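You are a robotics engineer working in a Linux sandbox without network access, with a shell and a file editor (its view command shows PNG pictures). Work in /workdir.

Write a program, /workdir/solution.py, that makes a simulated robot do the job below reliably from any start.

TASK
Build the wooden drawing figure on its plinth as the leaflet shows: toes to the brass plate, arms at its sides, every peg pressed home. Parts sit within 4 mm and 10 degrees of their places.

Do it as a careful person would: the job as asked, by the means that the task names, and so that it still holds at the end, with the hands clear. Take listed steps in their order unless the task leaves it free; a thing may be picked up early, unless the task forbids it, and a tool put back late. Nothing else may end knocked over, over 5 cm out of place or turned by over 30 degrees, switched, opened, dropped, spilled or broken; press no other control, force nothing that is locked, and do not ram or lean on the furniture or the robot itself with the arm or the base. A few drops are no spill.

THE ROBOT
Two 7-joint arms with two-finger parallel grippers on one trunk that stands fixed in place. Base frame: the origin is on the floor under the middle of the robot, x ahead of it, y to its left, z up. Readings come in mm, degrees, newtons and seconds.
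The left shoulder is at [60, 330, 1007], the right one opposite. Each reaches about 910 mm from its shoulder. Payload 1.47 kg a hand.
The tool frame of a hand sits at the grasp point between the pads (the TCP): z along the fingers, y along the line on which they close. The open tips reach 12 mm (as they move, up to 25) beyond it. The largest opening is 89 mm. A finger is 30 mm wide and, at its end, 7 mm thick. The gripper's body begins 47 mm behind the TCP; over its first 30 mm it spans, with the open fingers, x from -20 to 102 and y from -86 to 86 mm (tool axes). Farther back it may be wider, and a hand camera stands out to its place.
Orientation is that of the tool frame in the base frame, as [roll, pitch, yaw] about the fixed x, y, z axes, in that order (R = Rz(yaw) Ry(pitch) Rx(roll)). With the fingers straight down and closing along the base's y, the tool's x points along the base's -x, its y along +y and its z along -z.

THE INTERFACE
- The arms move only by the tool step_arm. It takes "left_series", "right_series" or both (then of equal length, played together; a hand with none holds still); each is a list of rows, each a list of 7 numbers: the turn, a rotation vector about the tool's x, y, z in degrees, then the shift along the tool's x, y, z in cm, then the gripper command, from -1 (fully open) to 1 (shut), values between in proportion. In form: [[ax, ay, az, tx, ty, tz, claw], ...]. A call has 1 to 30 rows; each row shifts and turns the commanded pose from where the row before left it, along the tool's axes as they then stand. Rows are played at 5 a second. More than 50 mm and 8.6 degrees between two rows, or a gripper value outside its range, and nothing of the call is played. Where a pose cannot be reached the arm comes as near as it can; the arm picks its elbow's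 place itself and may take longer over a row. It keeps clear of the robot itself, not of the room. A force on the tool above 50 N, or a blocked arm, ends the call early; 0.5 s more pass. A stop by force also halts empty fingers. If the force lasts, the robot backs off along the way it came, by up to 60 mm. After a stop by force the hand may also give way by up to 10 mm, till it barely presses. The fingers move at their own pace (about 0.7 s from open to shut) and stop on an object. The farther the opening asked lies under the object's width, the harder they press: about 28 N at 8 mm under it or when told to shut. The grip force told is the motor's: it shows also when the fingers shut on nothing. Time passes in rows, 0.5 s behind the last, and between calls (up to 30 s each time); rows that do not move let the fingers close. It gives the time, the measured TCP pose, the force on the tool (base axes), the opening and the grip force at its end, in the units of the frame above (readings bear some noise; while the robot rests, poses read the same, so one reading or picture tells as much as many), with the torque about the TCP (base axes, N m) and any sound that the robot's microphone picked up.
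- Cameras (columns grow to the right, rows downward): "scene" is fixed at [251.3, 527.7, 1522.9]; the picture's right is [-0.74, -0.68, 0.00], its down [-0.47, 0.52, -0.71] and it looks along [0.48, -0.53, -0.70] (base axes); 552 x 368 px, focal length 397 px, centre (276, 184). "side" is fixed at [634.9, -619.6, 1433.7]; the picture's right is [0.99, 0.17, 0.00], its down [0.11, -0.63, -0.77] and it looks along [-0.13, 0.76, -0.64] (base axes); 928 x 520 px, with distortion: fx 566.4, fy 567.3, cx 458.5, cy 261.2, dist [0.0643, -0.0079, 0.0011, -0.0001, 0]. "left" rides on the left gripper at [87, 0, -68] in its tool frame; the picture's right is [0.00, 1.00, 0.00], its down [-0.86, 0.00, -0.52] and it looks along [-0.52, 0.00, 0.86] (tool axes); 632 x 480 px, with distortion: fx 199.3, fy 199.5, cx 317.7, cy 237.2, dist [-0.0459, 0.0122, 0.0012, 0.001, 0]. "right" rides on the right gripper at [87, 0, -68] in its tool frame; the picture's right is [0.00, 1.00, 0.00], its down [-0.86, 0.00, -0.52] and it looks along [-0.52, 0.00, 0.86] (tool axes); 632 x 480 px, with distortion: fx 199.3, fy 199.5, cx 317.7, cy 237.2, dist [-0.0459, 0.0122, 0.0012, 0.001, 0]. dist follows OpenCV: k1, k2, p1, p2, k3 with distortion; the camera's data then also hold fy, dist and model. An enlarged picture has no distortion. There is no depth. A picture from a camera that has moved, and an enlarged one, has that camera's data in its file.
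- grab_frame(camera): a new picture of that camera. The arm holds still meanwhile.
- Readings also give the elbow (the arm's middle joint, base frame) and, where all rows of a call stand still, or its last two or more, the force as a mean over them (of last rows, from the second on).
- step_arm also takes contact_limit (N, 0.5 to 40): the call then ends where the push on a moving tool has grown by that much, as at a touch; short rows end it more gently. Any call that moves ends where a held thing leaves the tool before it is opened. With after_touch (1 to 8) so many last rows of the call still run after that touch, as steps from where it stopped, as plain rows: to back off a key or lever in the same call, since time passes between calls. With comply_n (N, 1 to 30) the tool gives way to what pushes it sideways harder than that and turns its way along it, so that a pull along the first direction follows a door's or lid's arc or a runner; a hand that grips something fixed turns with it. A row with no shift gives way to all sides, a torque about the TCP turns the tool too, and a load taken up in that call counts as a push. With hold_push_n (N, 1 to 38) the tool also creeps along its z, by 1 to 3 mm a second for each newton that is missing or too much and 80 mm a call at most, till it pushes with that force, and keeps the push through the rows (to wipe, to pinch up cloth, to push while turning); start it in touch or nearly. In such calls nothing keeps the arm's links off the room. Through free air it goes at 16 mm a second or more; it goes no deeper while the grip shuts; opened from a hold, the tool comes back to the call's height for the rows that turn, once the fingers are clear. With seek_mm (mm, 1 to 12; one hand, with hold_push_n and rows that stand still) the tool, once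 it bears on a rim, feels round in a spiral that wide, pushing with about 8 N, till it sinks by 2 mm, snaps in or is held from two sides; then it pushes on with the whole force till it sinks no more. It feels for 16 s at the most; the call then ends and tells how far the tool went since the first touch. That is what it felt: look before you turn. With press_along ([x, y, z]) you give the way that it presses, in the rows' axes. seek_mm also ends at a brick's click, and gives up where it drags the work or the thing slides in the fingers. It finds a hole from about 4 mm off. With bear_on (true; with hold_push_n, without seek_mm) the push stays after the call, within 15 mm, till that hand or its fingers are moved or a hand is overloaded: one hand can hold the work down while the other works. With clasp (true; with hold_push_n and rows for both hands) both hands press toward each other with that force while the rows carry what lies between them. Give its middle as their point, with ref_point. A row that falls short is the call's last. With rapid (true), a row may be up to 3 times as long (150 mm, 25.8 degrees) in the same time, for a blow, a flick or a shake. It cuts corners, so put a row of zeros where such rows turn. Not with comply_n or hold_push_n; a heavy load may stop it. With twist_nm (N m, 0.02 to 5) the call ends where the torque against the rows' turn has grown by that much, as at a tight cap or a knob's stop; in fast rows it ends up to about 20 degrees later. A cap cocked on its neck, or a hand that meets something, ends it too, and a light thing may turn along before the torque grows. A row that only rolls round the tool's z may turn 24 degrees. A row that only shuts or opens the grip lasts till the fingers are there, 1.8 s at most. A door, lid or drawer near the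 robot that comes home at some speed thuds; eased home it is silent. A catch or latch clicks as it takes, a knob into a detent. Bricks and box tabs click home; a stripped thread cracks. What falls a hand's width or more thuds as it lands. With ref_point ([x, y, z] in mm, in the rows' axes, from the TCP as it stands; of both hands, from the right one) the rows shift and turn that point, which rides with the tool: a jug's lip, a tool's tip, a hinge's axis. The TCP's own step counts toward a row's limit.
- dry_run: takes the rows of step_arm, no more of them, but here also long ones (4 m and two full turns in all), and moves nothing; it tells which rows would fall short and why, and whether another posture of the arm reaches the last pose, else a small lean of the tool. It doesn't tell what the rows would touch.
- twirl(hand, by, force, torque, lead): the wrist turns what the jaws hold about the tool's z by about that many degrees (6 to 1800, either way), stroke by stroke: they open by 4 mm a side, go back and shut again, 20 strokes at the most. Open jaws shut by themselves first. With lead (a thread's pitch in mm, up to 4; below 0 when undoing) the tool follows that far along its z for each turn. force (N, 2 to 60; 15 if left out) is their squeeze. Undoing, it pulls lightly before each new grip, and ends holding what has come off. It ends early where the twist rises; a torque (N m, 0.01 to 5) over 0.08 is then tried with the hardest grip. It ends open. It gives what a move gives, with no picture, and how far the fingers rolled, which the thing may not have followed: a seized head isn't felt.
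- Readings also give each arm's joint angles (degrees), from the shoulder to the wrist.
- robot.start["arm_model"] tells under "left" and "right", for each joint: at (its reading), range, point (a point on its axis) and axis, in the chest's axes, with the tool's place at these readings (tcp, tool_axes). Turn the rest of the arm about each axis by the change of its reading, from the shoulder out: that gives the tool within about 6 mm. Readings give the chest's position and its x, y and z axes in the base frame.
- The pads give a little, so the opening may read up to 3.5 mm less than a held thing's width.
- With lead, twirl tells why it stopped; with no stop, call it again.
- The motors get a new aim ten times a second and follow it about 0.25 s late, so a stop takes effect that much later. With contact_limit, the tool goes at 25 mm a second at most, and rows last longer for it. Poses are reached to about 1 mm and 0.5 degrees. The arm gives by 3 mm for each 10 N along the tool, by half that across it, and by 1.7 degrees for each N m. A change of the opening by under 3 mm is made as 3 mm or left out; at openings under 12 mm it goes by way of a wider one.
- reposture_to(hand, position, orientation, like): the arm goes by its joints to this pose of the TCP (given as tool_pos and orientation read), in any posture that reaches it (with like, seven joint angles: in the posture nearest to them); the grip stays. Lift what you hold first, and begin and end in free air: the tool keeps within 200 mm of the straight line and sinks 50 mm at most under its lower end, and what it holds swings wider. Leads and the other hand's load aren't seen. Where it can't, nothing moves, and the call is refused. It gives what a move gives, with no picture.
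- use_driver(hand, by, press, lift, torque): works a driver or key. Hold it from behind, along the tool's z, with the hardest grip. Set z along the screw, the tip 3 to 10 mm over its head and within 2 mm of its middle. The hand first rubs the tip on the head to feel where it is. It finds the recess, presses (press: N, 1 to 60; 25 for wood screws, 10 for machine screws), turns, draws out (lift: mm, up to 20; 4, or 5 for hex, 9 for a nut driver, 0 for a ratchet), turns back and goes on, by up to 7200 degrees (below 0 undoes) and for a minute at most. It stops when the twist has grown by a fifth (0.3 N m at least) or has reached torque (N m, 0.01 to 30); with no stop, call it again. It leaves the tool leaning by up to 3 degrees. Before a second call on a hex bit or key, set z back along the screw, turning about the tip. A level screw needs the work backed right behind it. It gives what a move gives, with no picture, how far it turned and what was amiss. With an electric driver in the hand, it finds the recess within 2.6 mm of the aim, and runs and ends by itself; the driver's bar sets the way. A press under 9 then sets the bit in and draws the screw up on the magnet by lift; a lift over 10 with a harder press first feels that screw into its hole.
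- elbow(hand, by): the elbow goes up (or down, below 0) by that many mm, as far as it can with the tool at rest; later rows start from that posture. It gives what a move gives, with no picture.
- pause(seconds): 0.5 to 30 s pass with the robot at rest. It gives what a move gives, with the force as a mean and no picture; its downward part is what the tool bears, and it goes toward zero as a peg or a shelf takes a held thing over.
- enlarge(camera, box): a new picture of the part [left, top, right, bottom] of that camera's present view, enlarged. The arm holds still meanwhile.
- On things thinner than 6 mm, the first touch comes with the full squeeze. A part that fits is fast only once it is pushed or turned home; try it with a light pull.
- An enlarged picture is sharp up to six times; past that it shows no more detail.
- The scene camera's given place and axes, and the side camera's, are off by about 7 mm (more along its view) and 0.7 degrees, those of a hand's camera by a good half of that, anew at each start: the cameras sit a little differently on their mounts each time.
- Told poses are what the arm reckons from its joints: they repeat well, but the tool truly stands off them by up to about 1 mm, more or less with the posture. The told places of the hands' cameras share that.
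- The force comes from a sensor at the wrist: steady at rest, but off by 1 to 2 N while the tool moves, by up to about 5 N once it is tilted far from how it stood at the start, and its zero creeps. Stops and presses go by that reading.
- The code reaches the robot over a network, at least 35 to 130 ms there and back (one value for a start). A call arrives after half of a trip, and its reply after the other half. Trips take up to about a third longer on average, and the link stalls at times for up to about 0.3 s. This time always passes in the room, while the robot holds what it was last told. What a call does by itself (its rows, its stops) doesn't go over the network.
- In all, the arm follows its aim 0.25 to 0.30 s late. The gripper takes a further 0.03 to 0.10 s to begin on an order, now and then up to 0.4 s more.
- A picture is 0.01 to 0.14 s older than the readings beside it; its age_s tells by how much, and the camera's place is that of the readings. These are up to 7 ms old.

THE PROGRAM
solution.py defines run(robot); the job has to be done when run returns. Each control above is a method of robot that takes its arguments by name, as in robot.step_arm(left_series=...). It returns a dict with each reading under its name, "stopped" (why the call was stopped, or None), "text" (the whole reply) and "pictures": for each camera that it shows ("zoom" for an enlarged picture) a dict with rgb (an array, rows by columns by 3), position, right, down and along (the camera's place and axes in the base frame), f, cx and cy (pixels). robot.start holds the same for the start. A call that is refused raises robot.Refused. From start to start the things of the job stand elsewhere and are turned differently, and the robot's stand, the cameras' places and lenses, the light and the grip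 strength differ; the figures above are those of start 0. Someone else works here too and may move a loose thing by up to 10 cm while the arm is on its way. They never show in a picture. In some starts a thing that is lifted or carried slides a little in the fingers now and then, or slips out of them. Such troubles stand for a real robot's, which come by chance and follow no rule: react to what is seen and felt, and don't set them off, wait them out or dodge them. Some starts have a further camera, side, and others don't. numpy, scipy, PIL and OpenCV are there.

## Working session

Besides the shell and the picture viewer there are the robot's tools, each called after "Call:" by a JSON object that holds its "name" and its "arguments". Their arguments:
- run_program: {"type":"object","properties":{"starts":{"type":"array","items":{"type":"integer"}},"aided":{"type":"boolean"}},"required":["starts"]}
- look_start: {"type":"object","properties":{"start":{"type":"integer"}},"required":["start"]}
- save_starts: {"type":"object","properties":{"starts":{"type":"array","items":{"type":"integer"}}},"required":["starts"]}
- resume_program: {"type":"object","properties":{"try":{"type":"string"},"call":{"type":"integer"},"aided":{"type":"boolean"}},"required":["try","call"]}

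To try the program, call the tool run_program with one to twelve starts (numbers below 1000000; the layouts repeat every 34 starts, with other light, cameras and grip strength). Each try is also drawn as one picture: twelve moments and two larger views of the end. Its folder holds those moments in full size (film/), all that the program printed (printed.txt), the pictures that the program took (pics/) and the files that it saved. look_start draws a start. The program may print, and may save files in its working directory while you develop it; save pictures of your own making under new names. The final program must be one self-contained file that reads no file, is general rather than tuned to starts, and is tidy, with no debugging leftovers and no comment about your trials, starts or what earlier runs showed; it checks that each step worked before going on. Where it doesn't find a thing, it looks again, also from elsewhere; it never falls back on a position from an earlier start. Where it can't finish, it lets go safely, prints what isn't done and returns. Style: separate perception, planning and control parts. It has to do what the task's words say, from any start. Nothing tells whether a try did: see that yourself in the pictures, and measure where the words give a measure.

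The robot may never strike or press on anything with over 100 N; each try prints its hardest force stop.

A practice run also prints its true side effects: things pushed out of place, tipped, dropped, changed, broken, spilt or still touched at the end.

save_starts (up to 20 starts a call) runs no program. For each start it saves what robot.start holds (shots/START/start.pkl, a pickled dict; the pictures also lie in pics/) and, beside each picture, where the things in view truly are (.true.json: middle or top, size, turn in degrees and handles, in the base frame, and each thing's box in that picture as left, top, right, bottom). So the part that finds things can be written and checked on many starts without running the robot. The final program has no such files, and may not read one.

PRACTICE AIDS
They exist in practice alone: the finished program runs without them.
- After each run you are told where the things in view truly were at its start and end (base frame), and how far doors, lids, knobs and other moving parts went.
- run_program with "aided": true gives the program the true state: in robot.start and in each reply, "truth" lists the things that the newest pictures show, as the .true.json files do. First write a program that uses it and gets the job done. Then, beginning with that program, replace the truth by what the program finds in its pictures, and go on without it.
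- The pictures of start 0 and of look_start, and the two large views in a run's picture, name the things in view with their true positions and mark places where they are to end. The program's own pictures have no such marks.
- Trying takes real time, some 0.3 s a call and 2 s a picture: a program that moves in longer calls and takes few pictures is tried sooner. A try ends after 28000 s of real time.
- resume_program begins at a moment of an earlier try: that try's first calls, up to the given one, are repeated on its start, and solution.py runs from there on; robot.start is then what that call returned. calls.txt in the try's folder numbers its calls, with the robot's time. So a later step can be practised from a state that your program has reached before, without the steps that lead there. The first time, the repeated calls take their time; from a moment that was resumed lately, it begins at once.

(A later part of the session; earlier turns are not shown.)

```bash
cd /workdir; cat src/90_job.py
```

```text
class Job:
    """Builds the figure step by step, checking each move, and tries anew after a setback."""

    TRIES = 6  # for each step
    SEEN = 0.4  # the agreement from which a part counts as being where it is expected
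    ASKEW = 6.0  # the angle from which a part is turned straight
    SEARCH = [0 * Z, 0 * Z] + [1.8 * bearing(angle) for angle in (0, 180, 60, 240, 120, 300)]  # aims around a hole

    def __init__(self, robot):
        self.rig = Rig(robot)
        self.hands = self.rig.hands
        self.scene = None
        self.pressed = {"plinth"}  # the places whose pegs are home
        self.doubts = []  # parts that may have moved a little
        self.lost = True  # whether the whole table has to be looked over
        self.surveys = 0
        self.failed_grips = []

    def run(self):
        for shape in dict.fromkeys(step.shape for step in STEPS):
            steps, self.failed_grips = [step for step in STEPS if step.shape is shape], []
            for _ in range(self.TRIES * len(steps) + 1):
                waiting = [step for step in steps if step.name not in self.pressed]
                if not waiting:
                    break
                try:
                    self.update(steps)
                    self.advance(max(waiting, key=self._urgency))
                except Setback as setback:
                    print(f"{shape.name}: {setback}")
                    self.recover()
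            else:
                break
        self.finish()

    def _urgency(self, step):
        """Of two like steps, one that is begun comes first, then the one farther from the robot."""
        return step.name in self.scene.figure, self.scene.target(step)[0, 3]

    def advance(self, step):
        if step.name not in self.scene.figure:
            hand = next((hand for hand in self.hands.values() if hand.shape is step.shape), None) or self.fetch(step)
            if hand is None:
                return
            self.insert(*self.ready_to_place(hand, step), step)
        self.check(step)
        if step.name in self.pressed:
            return
        if abs(self.scene.askew(step, self.scene.figure[step.name])) > self.ASKEW:
            self.straighten(step)
        else:
            self.press_from_above(step)

    def fetch(self, step):
        """Gives the hand that has picked up a part for a step; None where the part was only laid into the open."""
        parts = [part for part in self.scene.loose if part.shape is step.shape]
        if not parts:
            raise Setback("it was not found")
        part, stance, only_move = Planner(self.scene, step).pick(parts, self.failed_grips)
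        if part is None:
            self.lost = True
            raise Setback("there is no way to take it")
        hand = self.pick_up(part, stance, only_move)
        if not only_move:
            return hand
        if in_the_open(self.rig.relief, part.middle):
            return self.lay_down(hand, [self.rig.random.choice((-45, 0, 45))])  # so that it comes to rest in another way
        return self.lay_down(hand)

    # ---- looking

    def _map(self, without=()):
        self.rig.relief = Relief(self.scene.things(without))

    def update(self, steps):
        """Brings the scene up to date as far as is needed."""
        while self.doubts and not self.lost:
            part = self.doubts.pop()
            self.lost = not self.inspect(part, [part.shape])
        if not self.lost:
            at_hand = [part.shape for part in self.scene.loose] + [hand.shape for hand in self.hands.values()]
            self.lost = steps[0].shape not in at_hand and any(step.name not in self.scene.figure for step in steps)
        if self.lost:
            self.survey()
        self._map()

    def survey(self):
        """Looks over the whole table and then closely at each part that seems to lie about."""
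        rig, before = self.rig, self.scene
        rig.relief = Relief(UNSEEN + (before.things() if before else []))
        views, fingers = [], []
        for side in SIDES:
            views += rig.tour(side, min(25 * self.surveys, 60))
            if before is None:
                fingers.append(rig.fingers(side))
                fit_mount(*fingers[-1])
        self.surveys += 1
        survey = Survey(views)
        scene = survey.fixtures(fingers)
        if scene is None:
            raise Setback("the plinth or a board was not found")
        scene.held = [hand.shape for hand in self.hands.values()]
        unconfirmed = survey.known_parts(scene, before, self.pressed)
        settle(scene.things([scene.leaflet]), views, loose_views=views, fingers=fingers)
        guesses = unconfirmed + self.doubts + survey.strays(scene, min(5 + 5 * self.surveys, 30))
        self.scene, self.doubts, self.lost = scene, [], False
        self._map()
        for guess in guesses:
            if scene.missing() and not covered(guess.middle, scene.things()):
                self.inspect(guess, scene.missing())

    def inspect(self, guess, shapes):
        """Looks from two sides at a place where a part may lie, and enters the part that is there in the scene."""
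        rig, known, point, views = self.rig, self.scene.things(), guess.middle, []
        probes = point + 9 * np.array([X, -X, Y, -Y, Z])
        span = 50 + 2.2 * max(shape.radius for shape in shapes)
        for side in SIDES if point[1] > 0 else SIDES[::-1]:
            rig.park(other(side))
            while len(views) < 2 and rig.observe(side, probes, known, (40, 55, 70), [view.eye for view in views]):
                views.append(rig.picture(side, point, span))
            if len(views) == 2:
                break
        score, part = max((match_near(shape, point, views, known, True, [guess.pose] * (shape is guess.shape))
                           for shape in set(shapes)), key=lambda pair: pair[0])
        if score < 0.6 or any(overlap(part, thing) > 3 for thing in known):
            return False
        self.scene.loose.append(part)
        self._map()
        return True

    def measure_hold(self, hand, views):
        """Finds how the part really sits in the fingers."""
        part = hand.part
        if hand.opening < 3:
            raise Setback("it slipped out of the fingers")
        score = fit_held(part, hand.tool, views, self.scene.things())
        if not (hand.holds(hand.hold.width) if score is None else score > self.SEEN):
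            raise Setback("it does not show in the fingers")
        hand.hold.tool = inverse(part.pose) @ hand.tool

    def _own_view(self, hand):
        part = hand.part
        centre = part.middle if hand.shape is not ARM else place(part.pose, (12, 0, -20))
        return self.rig.picture(hand.side, centre, min(2 * hand.shape.radius, 80) + 35)

    # ---- handling

    def _approach(self, part, stance):
        """Brings the open hand over a part and looks at it. Gives the tool pose for taking it; None if it is not there."""
        rig, hand, expected = self.rig, self.hands[stance.side], part.pose
        rig.withdraw(hand.side)
        hand.grip(stance.opening)
        rig.come_over(hand.side, stance.tool, 40)
        hand.rest()
        score = recheck(part, [rig.picture(hand.side, part.middle, 2 * part.shape.radius + 35)], self.scene.things())
        distance, angle = unlike(part.shape, part.pose, expected)
        return corrected(stance.tool, part.pose @ inverse(expected)) if score > self.SEEN and distance < 5 and angle < 10 else None

    @staticmethod
    def _close_on(hand, tool):
        hand.move(shifted(tool, (hand.aim[2, 3] - tool[2, 3]) * Z))
        if hand.creep(tool, 5):
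            if hand.tool[2, 3] > tool[2, 3] + 2:
                raise Setback("the fingers met something on their way down")
            hand.glide(shifted(hand.aim, 1.5 * Z))
        hand.grip(0)

    def pick_up(self, part, stance, rough):
        rig, hand = self.rig, self.hands[stance.side]
        tool = self._approach(part, stance)
        self.scene.loose.remove(part)
        self.doubts.append(part)
        if tool is None:
            raise Setback("it is not where it was seen")
        self.failed_grips.append(stance.grip)
        self._close_on(hand, tool)
        if not (hand.holds(stance.grip.width) or rough and hand.opening > 0.5 * stance.grip.width):
            hand.grip(stance.opening)
            raise Setback("the fingers did not take it as planned")
        hand.shape, hand.hold = part.shape, Grip(stance.grip.tool, stance.grip.width)
        self.doubts.remove(part)
        self._map()
        if hand.glide(shifted(hand.aim, (PEG + 4) * Z), 4, contact_limit=12):
            raise Setback("it did not come up freely")
        if part.shape is ARM:
            hand.move(shifted(tool, doorstep(ARM, part.pose)))
        rig.withdraw(hand.side)
        if hand.opening < 3:
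            raise Setback("it slipped out of the fingers")
        if rough:
            self.failed_grips.pop()
        return hand

    def lay_down(self, hand, tilts=range(-45, 46, 5)):
        """Lays the held part on a free spot of the table, where it is looked at anew."""
        tool = laying(self.scene, hand.side, hand.hold, hand.shape, hand.tool[:3, 3], tilts)
        if tool is None:
            raise Setback("there is no free spot for it")
        self.rig.come_over(hand.side, tool)
        if hand.creep(tool):
            hand.glide(shifted(hand.aim, 1.0 * Z))
        self.doubts.append(hand.part)
        self.let_go(hand, 10)
        self.rig.withdraw(hand.side)

    @staticmethod
    def let_go(hand, gap):
        hand.grip(max(hand.opening, hand.hold.width) + gap)
        hand.shape = hand.hold = None

    def ready_to_place(self, hand, step):
        """Passes the part to the other hand where that is needed. Gives the hand that is to place it, and its stance."""
        planner = Planner(self.scene, step)
        self.measure_hold(hand, [self._own_view(hand)])
        for _ in range(4):
            stance = planner.placing(hand.side, hand.hold)
            if stance is not None and planner.goal.workable(stance):
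                return hand, stance
            meeting = planner.handover(hand.side, hand.hold, 2.2)
            if meeting is None:
                break
            hand = self.hand_over(hand, meeting)
        raise Setback("it can't be placed from this grip")

    def hand_over(self, giver, meeting):
        """Gives the hand that holds the part afterwards: still the giver, if the part has slid too far for the plan."""
        rig, taker, grip = self.rig, self.hands[other(giver.side)], meeting.grip

        def grasp(back):
            return giver.part.pose @ grip.tool @ pose(None, -back * Z)

        rig.withdraw(taker.side)
        taker.grip(grip.width + Handover.GAP)
        rig.travel(giver.side, meeting.joints[giver.side])
        rig.travel(taker.side, taker.linkage.follow(meeting.joints[taker.side], grasp(Handover.RUN_UP)), make_way=False)
        start = taker.aim
        try:
            for back in (55, 22):
                taker.move(grasp(back))
                span = min(2 * giver.shape.radius, 80) + 35
                self.measure_hold(giver, [rig.picture(taker.side, grasp(-15)[:3, 3], span), self._own_view(giver)])
                if Handover.gaps(giver.hold, Handover.extents(grip, -1)[None])[0] < 0.5:
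                    return giver
            if taker.creep(grasp(0)) and apart(taker.tool, grasp(0))[0] > 1.5:
                raise Setback("the hands met before the part was reached")
            taker.grip(0)
            if not taker.holds(grip.width):
                raise Setback("the second hand did not take it")
            taker.shape, taker.hold = giver.shape, Grip(grip.tool, grip.width)
            self.let_go(giver, Handover.GAP - 3)
            giver.move(giver.aim @ pose(None, -Handover.RUN_UP * Z))
        finally:
            if taker.shape is None:
                taker.grip(grip.width + Handover.GAP)
                taker.glide(start)
        self.measure_hold(taker, [self._own_view(taker)])
        return taker

    # ---- building

    def _seated_tool(self, hand, step):
        """The tool pose that puts the held part into its place."""
        held = hand.part.pose
        frames = likenesses(step.shape, self.scene.target(step), held)
        return min(frames, key=lambda frame: apart(frame, held)[1]) @ hand.hold.tool

    def _sight(self, hand, step, sides):
        """Measures the held part and its place in the same pictures. Tells whether the part showed well.

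        Beside the hand's own camera, the other one looks from where it is watching and from so many new sides."""
        rig, scene, part, watcher = self.rig, self.scene, hand.part, other(hand.side)
        hole, figure = scene.target(step)[:3, 3], list(scene.figure.values())
        probes = np.vstack([hole + 7 * np.array([X, -X, Y, -Y]) + Z, place(part.pose, np.outer((-7, -3, 2, 8), Z))])
        centre, span = (hole + part.pose[:3, 3]) / 2 + 5 * Z, 80 + 25 * (step.shape.radius > 25)
        views = [rig.picture(side, centre, span) for side in (hand.side, watcher) if side == hand.side or rig.sees(side, centre)]
        for _ in range(sides):
            if rig.observe(watcher, probes, scene.things(), (12, 25, 40), [view.eye for view in views]):
                views.append(rig.picture(watcher, centre, span))
        for view in views[1:]:
            align(view, figure, scene.things() + [part])
        seen = (fit_held(part, hand.tool, views, scene.things(), figure[-2:]) or 0) > self.SEEN
        fit_figure(scene, views, [part])
        if min(agreement(scene.figure[name], views, scene.things() + [part], 0.6) for name in step.bearers) < 0.3:
            self.lost = True
            raise Setback("the figure is not where it was seen")
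        if seen:
            hand.hold.tool = inverse(part.pose) @ hand.tool
        return seen

    def _hover(self, hand, step, sides):
        """Lines the held part up over its hole. Gives the tool pose at which the part is home."""
        for _ in range(4):
            seen, sides = self._sight(hand, step, sides), 1
            seated = self._seated_tool(hand, step)
            if seen and np.linalg.norm((seated - hand.tool)[:2, 3]) < 4 and apart(seated, hand.tool)[1] < 4:
                return seated
            if hand.creep(shifted(seated, (PEG + 12) * Z), 6):
                raise Setback("it met something over its place")
        raise Setback("it can't be lined up with its hole")

    def _enter(self, hand, step, seated):
        """Lowers the peg into its hole, feeling for the way, and presses on it. Tells whether it went in."""
        link, peg = self.rig.link, self.scene.target(step)[:3, 3]
        if hand.creep(shifted(seated, (PEG + 3.5) * Z), 6):
            return False
        hand.rest(2)
        unloaded, snaps = hand.force, link.snaps
        if hand.creep(shifted(seated, 2.5 * Z), 4, 2):
            hand.press(peg, unloaded, 6.5 if step.shape.swings else 12, seated[2, 3] + 4)
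        if hand.opening < 3:
            raise Setback("it slipped out of the fingers")
        if hand.tool[2, 3] > seated[2, 3] + 5:
            return False
        if step.shape.swings and link.snaps == snaps:
            self._square(hand, step)
        if step.shape is not ARM or np.linalg.norm((place(hand.tool, 18 * Z) - peg)[:2]) < 14:
            hand.press(peg, unloaded, 22, seated[2, 3] - 2)
        if link.snaps > snaps:
            self.pressed.add(step.name)
            return True
        hand.hold.tool = inverse(shifted(hand.part.pose, max(peg[2] - hand.part.pose[2, 3], 0) * Z)) @ hand.tool
        return not self._sight(hand, step, 0) or (hand.part.pose - self.scene.target(step))[2, 3] < 4.5

    def _square(self, hand, step):
        """Turns the held part on its peg till it faces as it should. It can't be turned once it has snapped in."""
        for _ in range(3):
            part = self.scene.expected(step)
            part.pose = shifted(part.pose, 2 * Z)
            angle = self.scene.askew(step, part) if self._view_seated(part) > self.SEEN else 0
            if abs(angle) < self.ASKEW / 2:
                return
            hand.glide(swung(hand.aim, part.pose[:3, 3], angle), 2, contact_limit=8)
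            hand.hold.tool = inverse(swung(part.pose, part.pose[:3, 3], angle)) @ hand.tool

    def insert(self, hand, stance, step):
        """Sets the held part's peg into its hole, presses on it and lets go."""
        rig, scene = self.rig, self.scene
        hover = shifted(stance.tool, doorstep(step.shape, stance.frame))
        rig.come_over(hand.side, hover)
        if hand.creep(hover, 6, 5):
            self.lost = True
            raise Setback("it met something over the figure")
        for attempt, offset in enumerate(self.SEARCH):
            if attempt < 2 or attempt % 3 == 2:
                seated = self._hover(hand, step, 1 if rig.sees(other(hand.side), scene.target(step)[:3, 3]) else 2)
            if self._enter(hand, step, shifted(seated, offset)):
                break
            hand.move(shifted(hand.aim, 12 * Z))
        else:
            raise Setback("its peg did not find the hole")
        scene.figure[step.name] = scene.expected(step)
        self.let_go(hand, stance.opening - stance.grip.width)
        self._map()
        rig.withdraw(hand.side)

    def _view_seated(self, part):
        """Measures a part in its place against the rest of the figure, and gives its agreement."""
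        rig, joint, things = self.rig, place(part.pose, 10 * Z), self.scene.things([part]) + [part]
        for side in SIDES:
            if not any(rig.sees(camera, joint) for camera in SIDES):
                rig.observe(side, joint + 15 * np.array([X, -X, Y, -Y]), things, (12, 25, 40))
        views = [rig.picture(side, joint, 100) for side in SIDES if rig.sees(side, joint)]
        rest = [thing for thing in self.scene.figure.values() if thing is not part]
        for view in views:
            align(view, rest, things)
        return fit_seated(part, views, things, rest)

    def check(self, step):
        """Looks whether the part of a step stands in its place, and gives how high it stands over it."""
        part = self.scene.figure[step.name]
        if self._view_seated(part) < 0.3 and step.name not in self.pressed:
            del self.scene.figure[step.name]
            self.lost = True
            raise Setback("it does not stand in its place")
        return (part.pose - self.scene.target(step))[2, 3]

    def straighten(self, step):
        """Takes hold of a part that stands askew and is not yet pressed home, and turns it on its peg."""
        part = self.scene.figure[step.name]
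        stance = twisting(self.scene, part)
        tool = None if stance is None else self._approach(part, stance)
        if tool is None:
            raise Setback("it stands askew and can't be taken")
        hand, peg, angle = self.hands[stance.side], part.pose[:3, 3], self.scene.askew(step, part)
        self._close_on(hand, tool)
        hand.glide(swung(hand.aim, peg, angle), 2, contact_limit=8)
        hand.grip(stance.opening)
        part.pose = swung(part.pose, peg, angle)
        self._map()
        self.rig.withdraw(hand.side)

    def press_from_above(self, step):
        """Presses a part home with the shut fingertips. One that does not snap has to bear the full force and sit flush."""
        rig, scene, part = self.rig, self.scene, self.scene.figure[step.name]
        top, stance = top_of(step.shape), poking(scene, part)
        if stance is None:
            raise Setback("its top can't be reached")
        hand = self.hands[stance.side]
        rig.withdraw(hand.side)
        hand.grip(0)
        rig.come_over(hand.side, stance.tool)
        hand.rest()
        fit_figure(scene, [rig.picture(hand.side, place(part.pose, top - 15 * Z), 110)])
        tool = shifted(stance.tool, place(part.pose, top) - place(stance.frame, top))
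        hand.move(shifted(tool, 8 * Z))
        hand.rest(2)
        unloaded, snaps = hand.force, rig.link.snaps
        hand.creep(shifted(tool, -1 * Z), 4, 2)
        borne = hand.press(place(part.pose, top), unloaded, 30, tool[2, 3] - 6) > 27
        rig.withdraw(hand.side)
        if rig.link.snaps == snaps and (not borne or self.check(step) > 2.5):
            raise Setback("it did not go home")
        self.pressed.add(step.name)

    # ---- ending

    def recover(self, giving_up=False):
        """Gets the hands into free air and empty; a part is kept while it is not known where there is room for it."""
        for hand in self.hands.values():
            try:
                if hand.shape is not None and hand.opening < 3:
                    hand.shape = hand.hold = None
                    self.lost = True
                if self.scene is not None:
                    self.rig.relief = Relief(self.scene.things() + self.doubts)
                self.rig.withdraw(hand.side)
                if hand.shape is not None and (giving_up or not self.lost):
                    self.lay_down(hand)
            except Setback as setback:
                print(f"while recovering: {setback}")

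    def finish(self):
        self.recover(giving_up=True)
        for side in SIDES:
            try:
                self.rig.park(side)
            except Setback as setback:
                print(f"while parking: {setback}")
        faults = [f"{step.name}: {fault}" for step in STEPS for fault in filter(None, [self._fault(step)])]
        print(f"Not done. {'; '.join(faults)}." if faults else "The figure is built.")

    def _fault(self, step):
        if step.name not in self.pressed:
            return "not pressed into its place"
        return "stands askew" if abs(self.scene.askew(step, self.scene.figure[step.name])) > 10 else None


def run(robot):
    Job(robot).run()
```

```bash
cd /workdir; cat src/70_grips.py
```

```text
@dataclass(eq=False)
class Grip:
    """A way to hold a part."""
    tool: np.ndarray  # the tool's pose in the part's frame
    width: float
    cost: float = 0.0
    pinch: tuple = None  # the point of the part that is between the pads

    def resembles(self, grip):
        return abs(self.width - grip.width) < 1 and apart(self.tool, grip.tool)[1] < 25


@dataclass(eq=False)
class Stance:
    """One hand with a grip on a part in a given pose."""
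    side: str
    grip: Grip
    frame: np.ndarray  # the part's pose
    opening: float  # with which the fingers come and go
    cost: float

    @property
    def tool(self):
        return self.frame @ self.grip.tool


# Where the parts can be pinched: the middle between the pads, the line of closing, the width, a cost.
PINCHES = {
    FOOT: [((0, -2, 6), X, 17.5, 0), ((0, 0, 16.9), X, 16.1, 0.8), ((0, -16, 6.5), X, 18, 1), ((0, -19, 4.5), Z, 8.3, 0),
           ((0, -24, 4.5), Z, 8.3, 0.3), ((0, -10.9, 6.5), Y, 39, 2), ((0, 0, 16.9), Y, 16.1, 1.5), ((0, 0, 7), Z, 30, 1)],
    SHIN: [((0, 0, 37), Y, 19.6, 0), ((0, 0, 57), Y, 19.1, 0.8), ((0, 0, 28), Z, 72, 2)],
    THIGH: [((0, 0, 39), Y, 26.2, 0), ((0, 0, 58), Y, 23.1, 1.2), ((0, 0, 29), Z, 74, 2)],
    PELVIS: [((0, 0, 9), Y, 35.2, 0), ((0, 0, 9), X, 55.4, 4), ((0, 0, 17), Z, 34, 2)],
    WAIST: [((0, 0, 10), Y, 28.1, 0), ((0, 0, 6), Z, 28, 2), ((0, 0, -5.2), Y, 6, 3)],
    CHEST: [((0, 0, 44), Y, 33.5, 0), ((0, 0, 44), X, 55.2, 5), ((0, 0, 27), Z, 54, 0)],
    NECK: [((0, 0, 7), Y, 14.8, 0), ((0, 0, 3.5), Z, 23, 2), ((0, 0, -5.2), Y, 6, 2)],
    HEAD: [((0, 0, 21), Y, 28, 0), ((0, 0, 14.6), Z, 45.3, 4), ((0, 0, -5.2), Y, 6, 3)],
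    ARM: [((20, 0, 1.2), Y, 19.6, 0), ((20, 0, -23.4), Y, 16.4, 1), ((20, 0, -23.4), X, 16.4, 3), ((20, 0, -76), Y, 14, 3),
          ((20, 0, -76), X, 14, 4)]}
OFFSETS = {0: 0, 5: 0.25, -5: 0.25, 10: 1.2, -10: 1.2}  # of a pinch from the middle of the pads, with costs
DEPTHS = {4: 2.2, 5.5: 1.1, 7.5: 0.4, 11: 0, 16: 0}  # of a pinch behind the fingertips, with costs


@functools.cache
def grips_of(shape):
    """The grips on a shape, in families of one orientation."""
    families = []
    for centre, axis, width, cost in PINCHES[shape]:
        signs = (1, -1) if shape.symmetry == 1 or axis is Z else (1,)
        angles = (0,) if axis is Z and not shape.symmetry else range(0, 360, 15)
        for sign, angle in itertools.product(signs, angles):
            along = turn(axis, angle) @ np.roll(axis, 1)
            rotation = np.stack([np.cross(sign * axis, along), sign * axis, along], 1)
            points = (shape.skin - centre) @ rotation
            wide = points[np.abs(points[:, 1]) > width / 2 + 0.8]
            families.append([
                Grip(pose(rotation, centre + rotation @ (offset, 0, depth - fingertip(width))), width,
                     cost + OFFSETS[offset] + DEPTHS[depth], centre)
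                for offset, depth in itertools.product(OFFSETS, DEPTHS)
                if points[:, 2].min() > depth - 64 and not ((np.abs(wide[:, 0] - offset) < 17) & (wide[:, 2] < depth + 1)).any()])
    return [family for family in families if family]


def rough_grips(part):
    """Grips from above across the whole of a lying part, in any direction. They serve to move it into the open."""
    families = []
    for azimuth, tilt in itertools.product(range(0, 360, 6), (0, 20, -20)):
        rotation = part.pose[:3, :3].T @ turn(Z, azimuth) @ turn(Y, tilt) @ DOWN
        points = part.shape.skin @ rotation
        low, high = (points[sign * points[:, 1] > (sign * points[:, 1]).max() - 0.4].mean(0) for sign in (-1, 1))
        middle, width, skew = (low + high) / 2, np.ptp(points[:, 1]), angle_between(high - low, Y)
        if width < FULL_OPENING - 8 and skew < 35:
            families.append([Grip(pose(rotation, rotation @ (middle + (offset, 0, depth - fingertip(width)))), width,
                                  skew / 12 + (offset / 11) ** 2 + DEPTHS.get(depth, 3.5))
                             for offset, depth in itertools.product(range(-14, 15, 2), (2.5, 4, 5.5, 7.5))
                             if abs(offset) + abs(high[0] - low[0]) / 2 < 15.5])
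    return [family for family in families if family]


def top_of(shape):
    """The point of a part's top that lies over its peg."""
    entries, exits = np.array([hull.span(np.zeros(3), Z) for hull in shape.hulls]).T
    return exits[entries < exits].max() * Z


def pokes(point):
    """The ways to set the shut fingertips on a point from above, in families of one."""
    corners = np.c_[rectangle(13.5, 7), np.full(4, fingertip(0))]
    families = []
    for tilt, azimuth, roll in itertools.product((0, 15, 30, 45, 60), range(0, 360, 15), range(0, 360, 90)):
        rotation = turn(Z, azimuth) @ turn(Y, tilt) @ DOWN @ turn(Z, roll)
        heights = corners @ rotation[2]
        tip = corners[heights < heights.min() + 0.5].mean(0)
        families.append([Grip(pose(rotation, point - rotation @ tip), 0, tilt / 30)])
    return families


def spins(shape, count=24):
    """The turns about its axis after which a shape is the same; so many of them for a round one."""
    return [pose(turn(Z, angle)) for angle in np.arange(0, 360, 360 / (shape.symmetry or count))]


def doorstep(shape, frame):
    """The shift from a part's seat to where its straight way there begins. A hanging arm comes from the side."""
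    return (PEG + 16) * Z + (38 * frame[:3, 0] if shape is ARM and lean(frame) < 10 else 0)


class Site:
    """The room for a hand at one part. The hand comes from straight above and leaves that way."""

    TAKING, LEAVING = {16: 0, 7: 0.8}, {5: 0}  # by how much the fingers may be opened beyond the part, with costs
    MARGINS = {3.5: 0, 1.5: 1}  # kept beside the hand, with costs

    def __init__(self, shape, frame, others):
        self.shape, self.frame = shape, frame
        self.bare, self.full = Relief(others), Relief(others + [Thing(shape, frame)])
        self.spaces = {side: Space(side, self.full) for side in SIDES}

    def frames(self):
        """The part's like poses; among those of a round part is one with its y level."""
        frame = self.frame
        if not self.shape.symmetry and lean(frame) > 5:
            frame = frame @ pose(turn(Z, np.degrees(np.arctan2(frame[2, 1], frame[2, 0]))))
        return [frame @ spin for spin in spins(self.shape)]

    def _crowding(self, relief, opening, rotation, origins, leeway):
        """A cost for each place of the tool, by how near the hand comes to anything."""
        points = Gripper.at(opening).points @ rotation.T
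        points = points[relief.headroom(points + origins.mean(0), 22) < 18]
        costs = np.full(len(origins), np.inf)
        for margin, cost in self.MARGINS.items():
            room = relief.headroom(origins[:, None] + points, max(margin - leeway, 0)).min(1, initial=np.inf) + leeway
            costs = np.minimum(costs, cost + np.interp(room, (0.8, 3), (1.2, 0), left=np.inf))
        return costs

    def stances(self, families, gaps, sides=SIDES, exact=False, leeway=0.0):
        """For each hand and each grip that has room and can be reached, the best stance; if exact, at no like pose."""
        best = {}
        for frame, family in itertools.product([self.frame] if exact else self.frames(), families):
            rotation, width = frame[:3, :3] @ family[0].tool[:3, :3], family[0].width
            origins = place(frame, [grip.tool[:3, 3] for grip in family])
            if rotation[2, 2] > 0.3 or (Gripper.at(width).coarse @ rotation[2]).min() + origins[:, 2].max() < TABLE - leeway:
                continue
            shut = self._crowding(self.bare, width, rotation, origins, leeway)
            if np.isinf(shut).all():
                continue
            openings = np.minimum(width + np.array(list(gaps)), FULL_OPENING)
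            opened = np.array([cost + self._crowding(self.full, opening, rotation, origins, leeway)
                               for opening, cost in zip(openings, gaps.values())])
            costs = np.maximum(shut, opened.min(0))
            for side in sides if np.isfinite(costs).any() else ():
                effort = 0.5 * self.spaces[side].effort(pose(rotation, origins[np.argmin(costs)]))
                for grip, cost, opening in zip(family, costs + effort, openings[opened.argmin(0)]):
                    if cost < (best[side, grip].cost if (side, grip) in best else np.inf):
                        best[side, grip] = Stance(side, grip, frame, opening, cost)
        return best

    def best(self, stances):
        """The cheapest of some stances to which the arm can go down."""
        ranked = sorted(stances.values(), key=lambda stance: stance.cost + stance.grip.cost)
        return next((stance for stance in ranked if self.spaces[stance.side].posture(stance.tool, None, 40)[0] is not None), None)

    def workable(self, stance):
        """Whether the arm can go down to a stance and up again, with the part."""
        load = place(inverse(stance.grip.tool), self.shape.skin[::12])
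        space = Space(stance.side, self.bare, None, stance.opening, load)
        outside = shifted(stance.tool, doorstep(self.shape, self.frame))
        if self.shape is ARM and self.bare.headroom(place(outside, Gripper.at(stance.opening).points), 7).min() < 0:
            return False
        return all(space.posture(tool, None, rise)[0] is not None
                   for tool, rise in ((stance.tool, 45), (outside, space.rise_needed(outside))))


@dataclass
class Handover:
    """A part changes hands in the air."""
    giver: str
    frame: np.ndarray  # the part's pose
    grip: Grip  # the taker's
    joints: dict  # for each side, its posture there
    cost: float

    GAP = 12  # by how much the fingers are opened beyond the part
    RUN_UP = 110  # the straight way along their fingers on which the hands come and go
    DIRECTIONS = np.array([Z, -Z] + [bearing(a, e) for a in range(0, 360, 15) for e in range(-75, 76, 15)], np.float32)

    @classmethod
    @functools.cache
    def _sweeps(cls, width):
        """The corners of the room that each finger and the rest of a hand take as they open and draw back."""
        grippers, sweeps = [Gripper.at(width), Gripper.at(width + cls.GAP)], []
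        for numbers in ((0, 2), (1, 3), range(4, len(grippers[0].hulls))):
            corners = np.concatenate([gripper.hulls[n].corners for gripper in grippers for n in numbers])
            sweeps.append(Hull(np.concatenate([corners, corners - cls.RUN_UP * Z])).corners)
        return sweeps

    @classmethod
    def extents(cls, grip, sign):
        """How far those three reach out in each of the directions, or against them."""
        return np.array([(np.float32(sign * place(grip.tool, corners)) @ cls.DIRECTIONS.T).max(0)
                         for corners in cls._sweeps(grip.width)])

    @classmethod
    def gaps(cls, giving, takers):
        """For the extents of several takers, how thick a slab fits between each and the giver."""
        gaps, left = np.full(len(takers), np.inf), np.arange(len(takers))
        for own, piece in itertools.product(cls.extents(giving, 1), range(3)):
            gaps[left] = np.minimum(gaps[left], -(takers[left, piece] + own).min(1))
            left = left[gaps[left] > 0]
        return gaps


class Planner:
    """The way of a part to its seat: which hand takes it how, and whether it changes hands."""

    HANDOVER, CLEARING = 4.0, 11.0  # the costs of a change of hands, and of laying a part elsewhere first

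    def __init__(self, scene, step):
        self.scene, self.shape = scene, step.shape
        self.goal = Site(step.shape, scene.target(step), scene.things())
        self._takers = {}

    def placings(self):
        """The stances at the seat. A tight fit costs more, and pegs are best pressed along the fingers."""
        found = {}
        for leeway, cost in ((0.8, 3), (0, 0)):
            for key, stance in self.goal.stances(grips_of(self.shape), Site.LEAVING, leeway=leeway).items():
                stance.cost += cost + 0.8 * (angle_between(stance.tool[:3, 2], -Z) / 90) ** 2
                found[key] = stance
        return found

    def _takings(self, giver, giving, leeway=0.0):
        """The grips with which the other hand can take the part over and place it, and their costs."""
        if giver not in self._takers:
            placings = [stance for (side, _), stance in self.placings.items() if side != giver]
            grips = [Grip(spin @ stance.grip.tool, stance.grip.width, stance.grip.cost + stance.cost + self.HANDOVER)
                     for stance in placings for spin in spins(self.shape, 12)]
            extents = np.array([Handover.extents(grip, -1) for grip in grips]).reshape(-1, 3, len(Handover.DIRECTIONS))
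            self._takers[giver] = grips, extents, np.array([grip.cost for grip in grips])
        grips, extents, costs = self._takers[giver]
        return grips, costs + np.interp(Handover.gaps(giving, extents), (3 - leeway, 5, 8), (2, 0.6, 0), left=np.inf)

    def _meeting(self, giver, giving, taking):
        """The best place and orientation for both hands to hold the part at once."""
        tools = {giver: giving.tool, other(giver): taking.tool}
        left, right = (tools[side][:3, 2] for side in SIDES)
        across = unit(right - left)
        ahead = unit(left + right + 1e-3 * tools["left"][:3, 0])
        ahead = unit(ahead - across * (ahead @ across))
        axes = np.array([ahead, across, np.cross(ahead, across)])
        spaces = {side: Space(side, self.goal.bare, None, 50, place(inverse(tools[side]), self.shape.skin[::12])) for side in SIDES}
        front = self.scene.front()
        options = []
        for x, y, z in itertools.product((50, 110), range(-240, 241, 60), (870, 930, 1000, 1080, 1140)):
            options += [((z - 870) / 90 + abs(y) / 200 + abs(yaw) / 100, (front + x, y, z), yaw) for yaw in (0, -30, 30)]
        best = None
        for cost, spot, yaw in sorted(options):
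            if best is not None and cost + 2.5 > best.cost:
                break
            for pitch in range(0, 360 if left @ right < -0.7 else 121, 30):
                rotation = turn(Z, yaw) @ turn(Y, pitch) @ axes
                frame = pose(rotation, spot - rotation @ self.shape.middle)
                joints, effort = self._both_arms(spaces, {side: frame @ tools[side] for side in SIDES})
                if joints is not None and (best is None or cost + effort < best.cost):
                    best = Handover(giver, frame, taking, joints, cost + effort)
        return best

    @staticmethod
    def _both_arms(spaces, tools):
        """Postures for the two hands at one part, from which each can draw back; and their cost."""
        backs = {side: tools[side] @ pose(None, -Handover.RUN_UP * Z) for side in SIDES}
        if any(spaces[side].rise_needed(tool) for side in SIDES for tool in (tools[side], backs[side])):
            return None, np.inf
        if any(np.isinf(spaces[side].effort(tools[side])) for side in SIDES):
            return None, np.inf
        joints, efforts = zip(*(spaces[side].posture(tools[side]) for side in SIDES))
        if any(posture is None for posture in joints):
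            return None, np.inf
        between = gaps(LINKAGES["left"].balls(joints[0]), Linkage.RADII, LINKAGES["right"].balls(joints[1]), Linkage.RADII)
        between[11:, 11:] = np.inf
        drawn = (LINKAGES[side].follow(posture, backs[side]) for side, posture in zip(SIDES, joints))
        if between.min() < 15 or not all(back is not None and spaces[side].arm_clear(back) for side, back in zip(SIDES, drawn)):
            return None, np.inf
        return dict(zip(SIDES, joints)), 0.5 * sum(efforts)

    def handover(self, giver, giving, leeway=0.0, tries=4):
        """The best change of hands from a grip."""
        grips, costs = self._takings(giver, giving, leeway)
        tried = []
        for n in np.argsort(costs)[:np.isfinite(costs).sum()]:
            if len(tried) < tries and all(apart(grips[n].tool, tool)[1] > 25 for tool in tried):
                tried.append(grips[n].tool)
                meeting = self._meeting(giver, giving, grips[n])
                if meeting is not None:
                    return meeting
        return None

    def pick(self, parts, failures):
        """The cheapest way to take up one of several like parts: the part, a stance, and whether it is only to be moved.

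        Grips that resemble those that have failed cost more."""
        sites = {part: Site(part.shape, part.pose, self.scene.things([part])) for part in parts}

        def options(families_of, **more):
            found = [(stance.cost + stance.grip.cost + 2.5 * sum(stance.grip.resembles(grip) for grip in failures), part, stance)
                     for part, site in sites.items() for stance in site.stances(families_of(part), Site.TAKING, **more).values()]
            return sorted(found, key=lambda option: option[0])

        best, lowest = (None, None, False), self.CLEARING + 12
        proper = options(lambda part: grips_of(part.shape))
        direct = [(cost + self.placings[stance.side, stance.grip].cost, part, stance) for cost, part, stance in proper
                  if (stance.side, stance.grip) in self.placings]
        for cost, part, stance in sorted(direct, key=lambda option: option[0]):
            if cost < lowest and sites[part].workable(stance) and self.goal.workable(self.placings[stance.side, stance.grip]):
                best, lowest = (part, stance, False), cost
        indirect = [(cost + self._takings(stance.side, stance.grip)[1].min(initial=np.inf), part, stance)
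                    for cost, part, stance in proper[:150] if cost + self.HANDOVER + 1 < lowest]
        for cost, part, stance in sorted(indirect, key=lambda option: option[0])[:6]:
            if cost < lowest and sites[part].workable(stance) and self.handover(stance.side, stance.grip):
                best, lowest = (part, stance, False), cost
        hemmed = [part for part in parts if part.base is None and not in_the_open(sites[part].bare, part.middle)]
        if lowest > self.CLEARING and (hemmed or best[0] is None):
            sites = {part: sites[part] for part in hemmed or parts}
            for cost, part, stance in options(rough_grips, exact=True):
                if cost + self.CLEARING < lowest and sites[part].workable(stance):
                    best, lowest = (part, stance, True), cost + self.CLEARING
        self.note = lowest, bool(direct) and best[1] is not None and (best[1].side, best[1].grip) in self.placings
        return best

    def placing(self, side, grip):
        """The stance in which a hand can set the part on its seat with the grip that it really has."""
        grip = centred(grip, self.shape)
        for leeway in (0.5, 1.5, 2.5):
            for stance in self.goal.stances([[grip]], {**Site.LEAVING, 9: 1}, [side], leeway=leeway).values():
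                return stance
        return None


def centred(grip, shape):
    """A measured grip with the pads lying against the part."""
    x, y, z = place(inverse(grip.tool), shape.skin).T
    between = y[(np.abs(x) < 15) & (z < fingertip(grip.width) + 1)]
    if len(between) == 0:
        return grip
    return Grip(grip.tool @ pose(None, (between.max() + between.min()) / 2 * Y), max(grip.width, np.ptp(between)))


def twisting(scene, part):
    """The best stance to turn a part of the figure about its peg; a foot is taken by its toes."""
    families = [family for family in grips_of(part.shape) if part.shape is not FOOT or family[0].pinch[1] < -10]
    site = Site(part.shape, part.pose, scene.things([part]))
    return site.best(site.stances(families, Site.TAKING, leeway=0.5))


def poking(scene, part):
    """The best stance to press on the top of a part of the figure with the shut fingertips."""
    site = Site(part.shape, part.pose, scene.things([part]))
    stances = site.stances(pokes(top_of(part.shape) + 1.5 * Z), {0: 0}, exact=True, leeway=1.0)
    return site.best(stances)


def corrected(tool, change):
    """A tool pose that follows a part's change of place and heading, but hardly one of height and none of tilt."""
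    pinch = place(tool, 18 * Z)
    shift = np.clip(place(change, pinch) - pinch, (-10, -10, -0.7), (10, 10, 0.7))
    rotation = from_rotvec(to_rotvec(change[:3, :3]) * Z) @ tool[:3, :3]
    return pose(rotation, pinch + shift - 18 * rotation[:, 2])


def in_the_open(relief, point, margin=55):
    return relief.headroom(np.r_[point[:2], TABLE + 1], margin) > 0


def laying(scene, side, grip, shape, near, tilts):
    """A tool pose that lays a held part on a free spot, as flat as some tilts allow and with its top toward the robot."""
    relief, hold = Relief(scene.things()), inverse(grip.tool)
    part, hand = place(hold, shape.skin), Gripper.at(grip.width).points

    def lowest(rotation):
        return min((part @ rotation[2]).min(), (hand @ rotation[2]).min() - 1.5)

    tilt = min(tilts, key=lambda t: place(hold, shape.middle) @ (turn(Y, t) @ DOWN)[2] - lowest(turn(Y, t) @ DOWN) + abs(t) / 40)
    space, middles = Space(side, relief, None, grip.width + 10, part[::12]), [board.middle for board in scene.boards]
    xs = scene.front() + np.arange(30, 121, 30)
    ys = np.arange(min(middle[1] for middle in middles) - 240, max(middle[1] for middle in middles) + 241, 20)
    spots = sorted(((np.hypot(x - near[0], y - near[1]) + 0.5 * abs(x - xs[1]) + 0.5 * abs(y)) / 100, x, y)
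                   for x in xs for y in ys if in_the_open(relief, np.array([x, y]), 70))
    best, least = None, np.inf
    for (way, x, y), yaw in itertools.product(spots, range(0, 360, 20)):
        rotation = turn(Z, yaw) @ turn(Y, tilt) @ DOWN
        middle = rotation @ place(hold, shape.middle)
        tool = pose(rotation, (x - middle[0], y - middle[1], TABLE - lowest(rotation)))
        cost = way + 1.5 * (1 + (rotation @ hold[:3, 2])[0])
        cost += 0.5 * space.effort(tool) if cost < least else 0
        if (cost < least and relief.headroom(place(tool, np.vstack([part, Gripper.at(grip.width + 10).points])), 8).min() > -0.1
                and space.posture(tool, None, space.rise_needed(tool))[0] is not None):
            best, least = tool, cost
    return best


def camera_pose(eye, target, up, lift=18.0):
    """The tool pose that puts its camera at an eye, with a target so many degrees over the picture's middle."""
    sight = unit(target - eye)
    right = unit(np.cross(sight, up))
    local = np.cos(np.radians(lift)) * EYE_AXES[2] - np.sin(np.radians(lift)) * EYE_AXES[1]
    rotation = np.stack([right, sight, np.cross(right, sight)], 1) @ np.stack([Y, local, np.cross(Y, local)])
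    return pose(rotation, eye - rotation @ EYE)


def viewpoints(space, now, probes, covers, elevations, other_eyes=()):
    """Postures from which the camera sees most of some points, and across the lines of sight of other eyes; the best first."""
    target, options, found = probes.mean(0), [], []
    for azimuth, elevation in itertools.product(range(0, 360, 20), elevations):
        direction = bearing(azimuth, elevation)
        cost = 8 * hidden(probes, target + 250 * direction, covers, -0.5).mean()
        cost += 5 * max((abs(direction @ unit(eye - target)) for eye in other_eyes), default=0) ** 2
        options += [(cost + distance / 90, direction, distance) for distance in (170, 220, 290, 380)]
    for cost, direction, distance in sorted(options, key=lambda option: option[0]):
        while found and found[0][0] < cost + 1:
            yield found.pop(0)[1]
        for roll in range(0, 360, 60):
            tool = camera_pose(target + distance * direction, target, turn(direction, roll) @ Z)
            if space.within_reach(tool) and not space.rise_needed(tool):
                joints, effort = space.posture(tool, now)
                if joints is not None:
                    bisect.insort(found, (cost + 0.3 * effort, joints), key=lambda option: option[0])
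    yield from (joints for _, joints in found)
```

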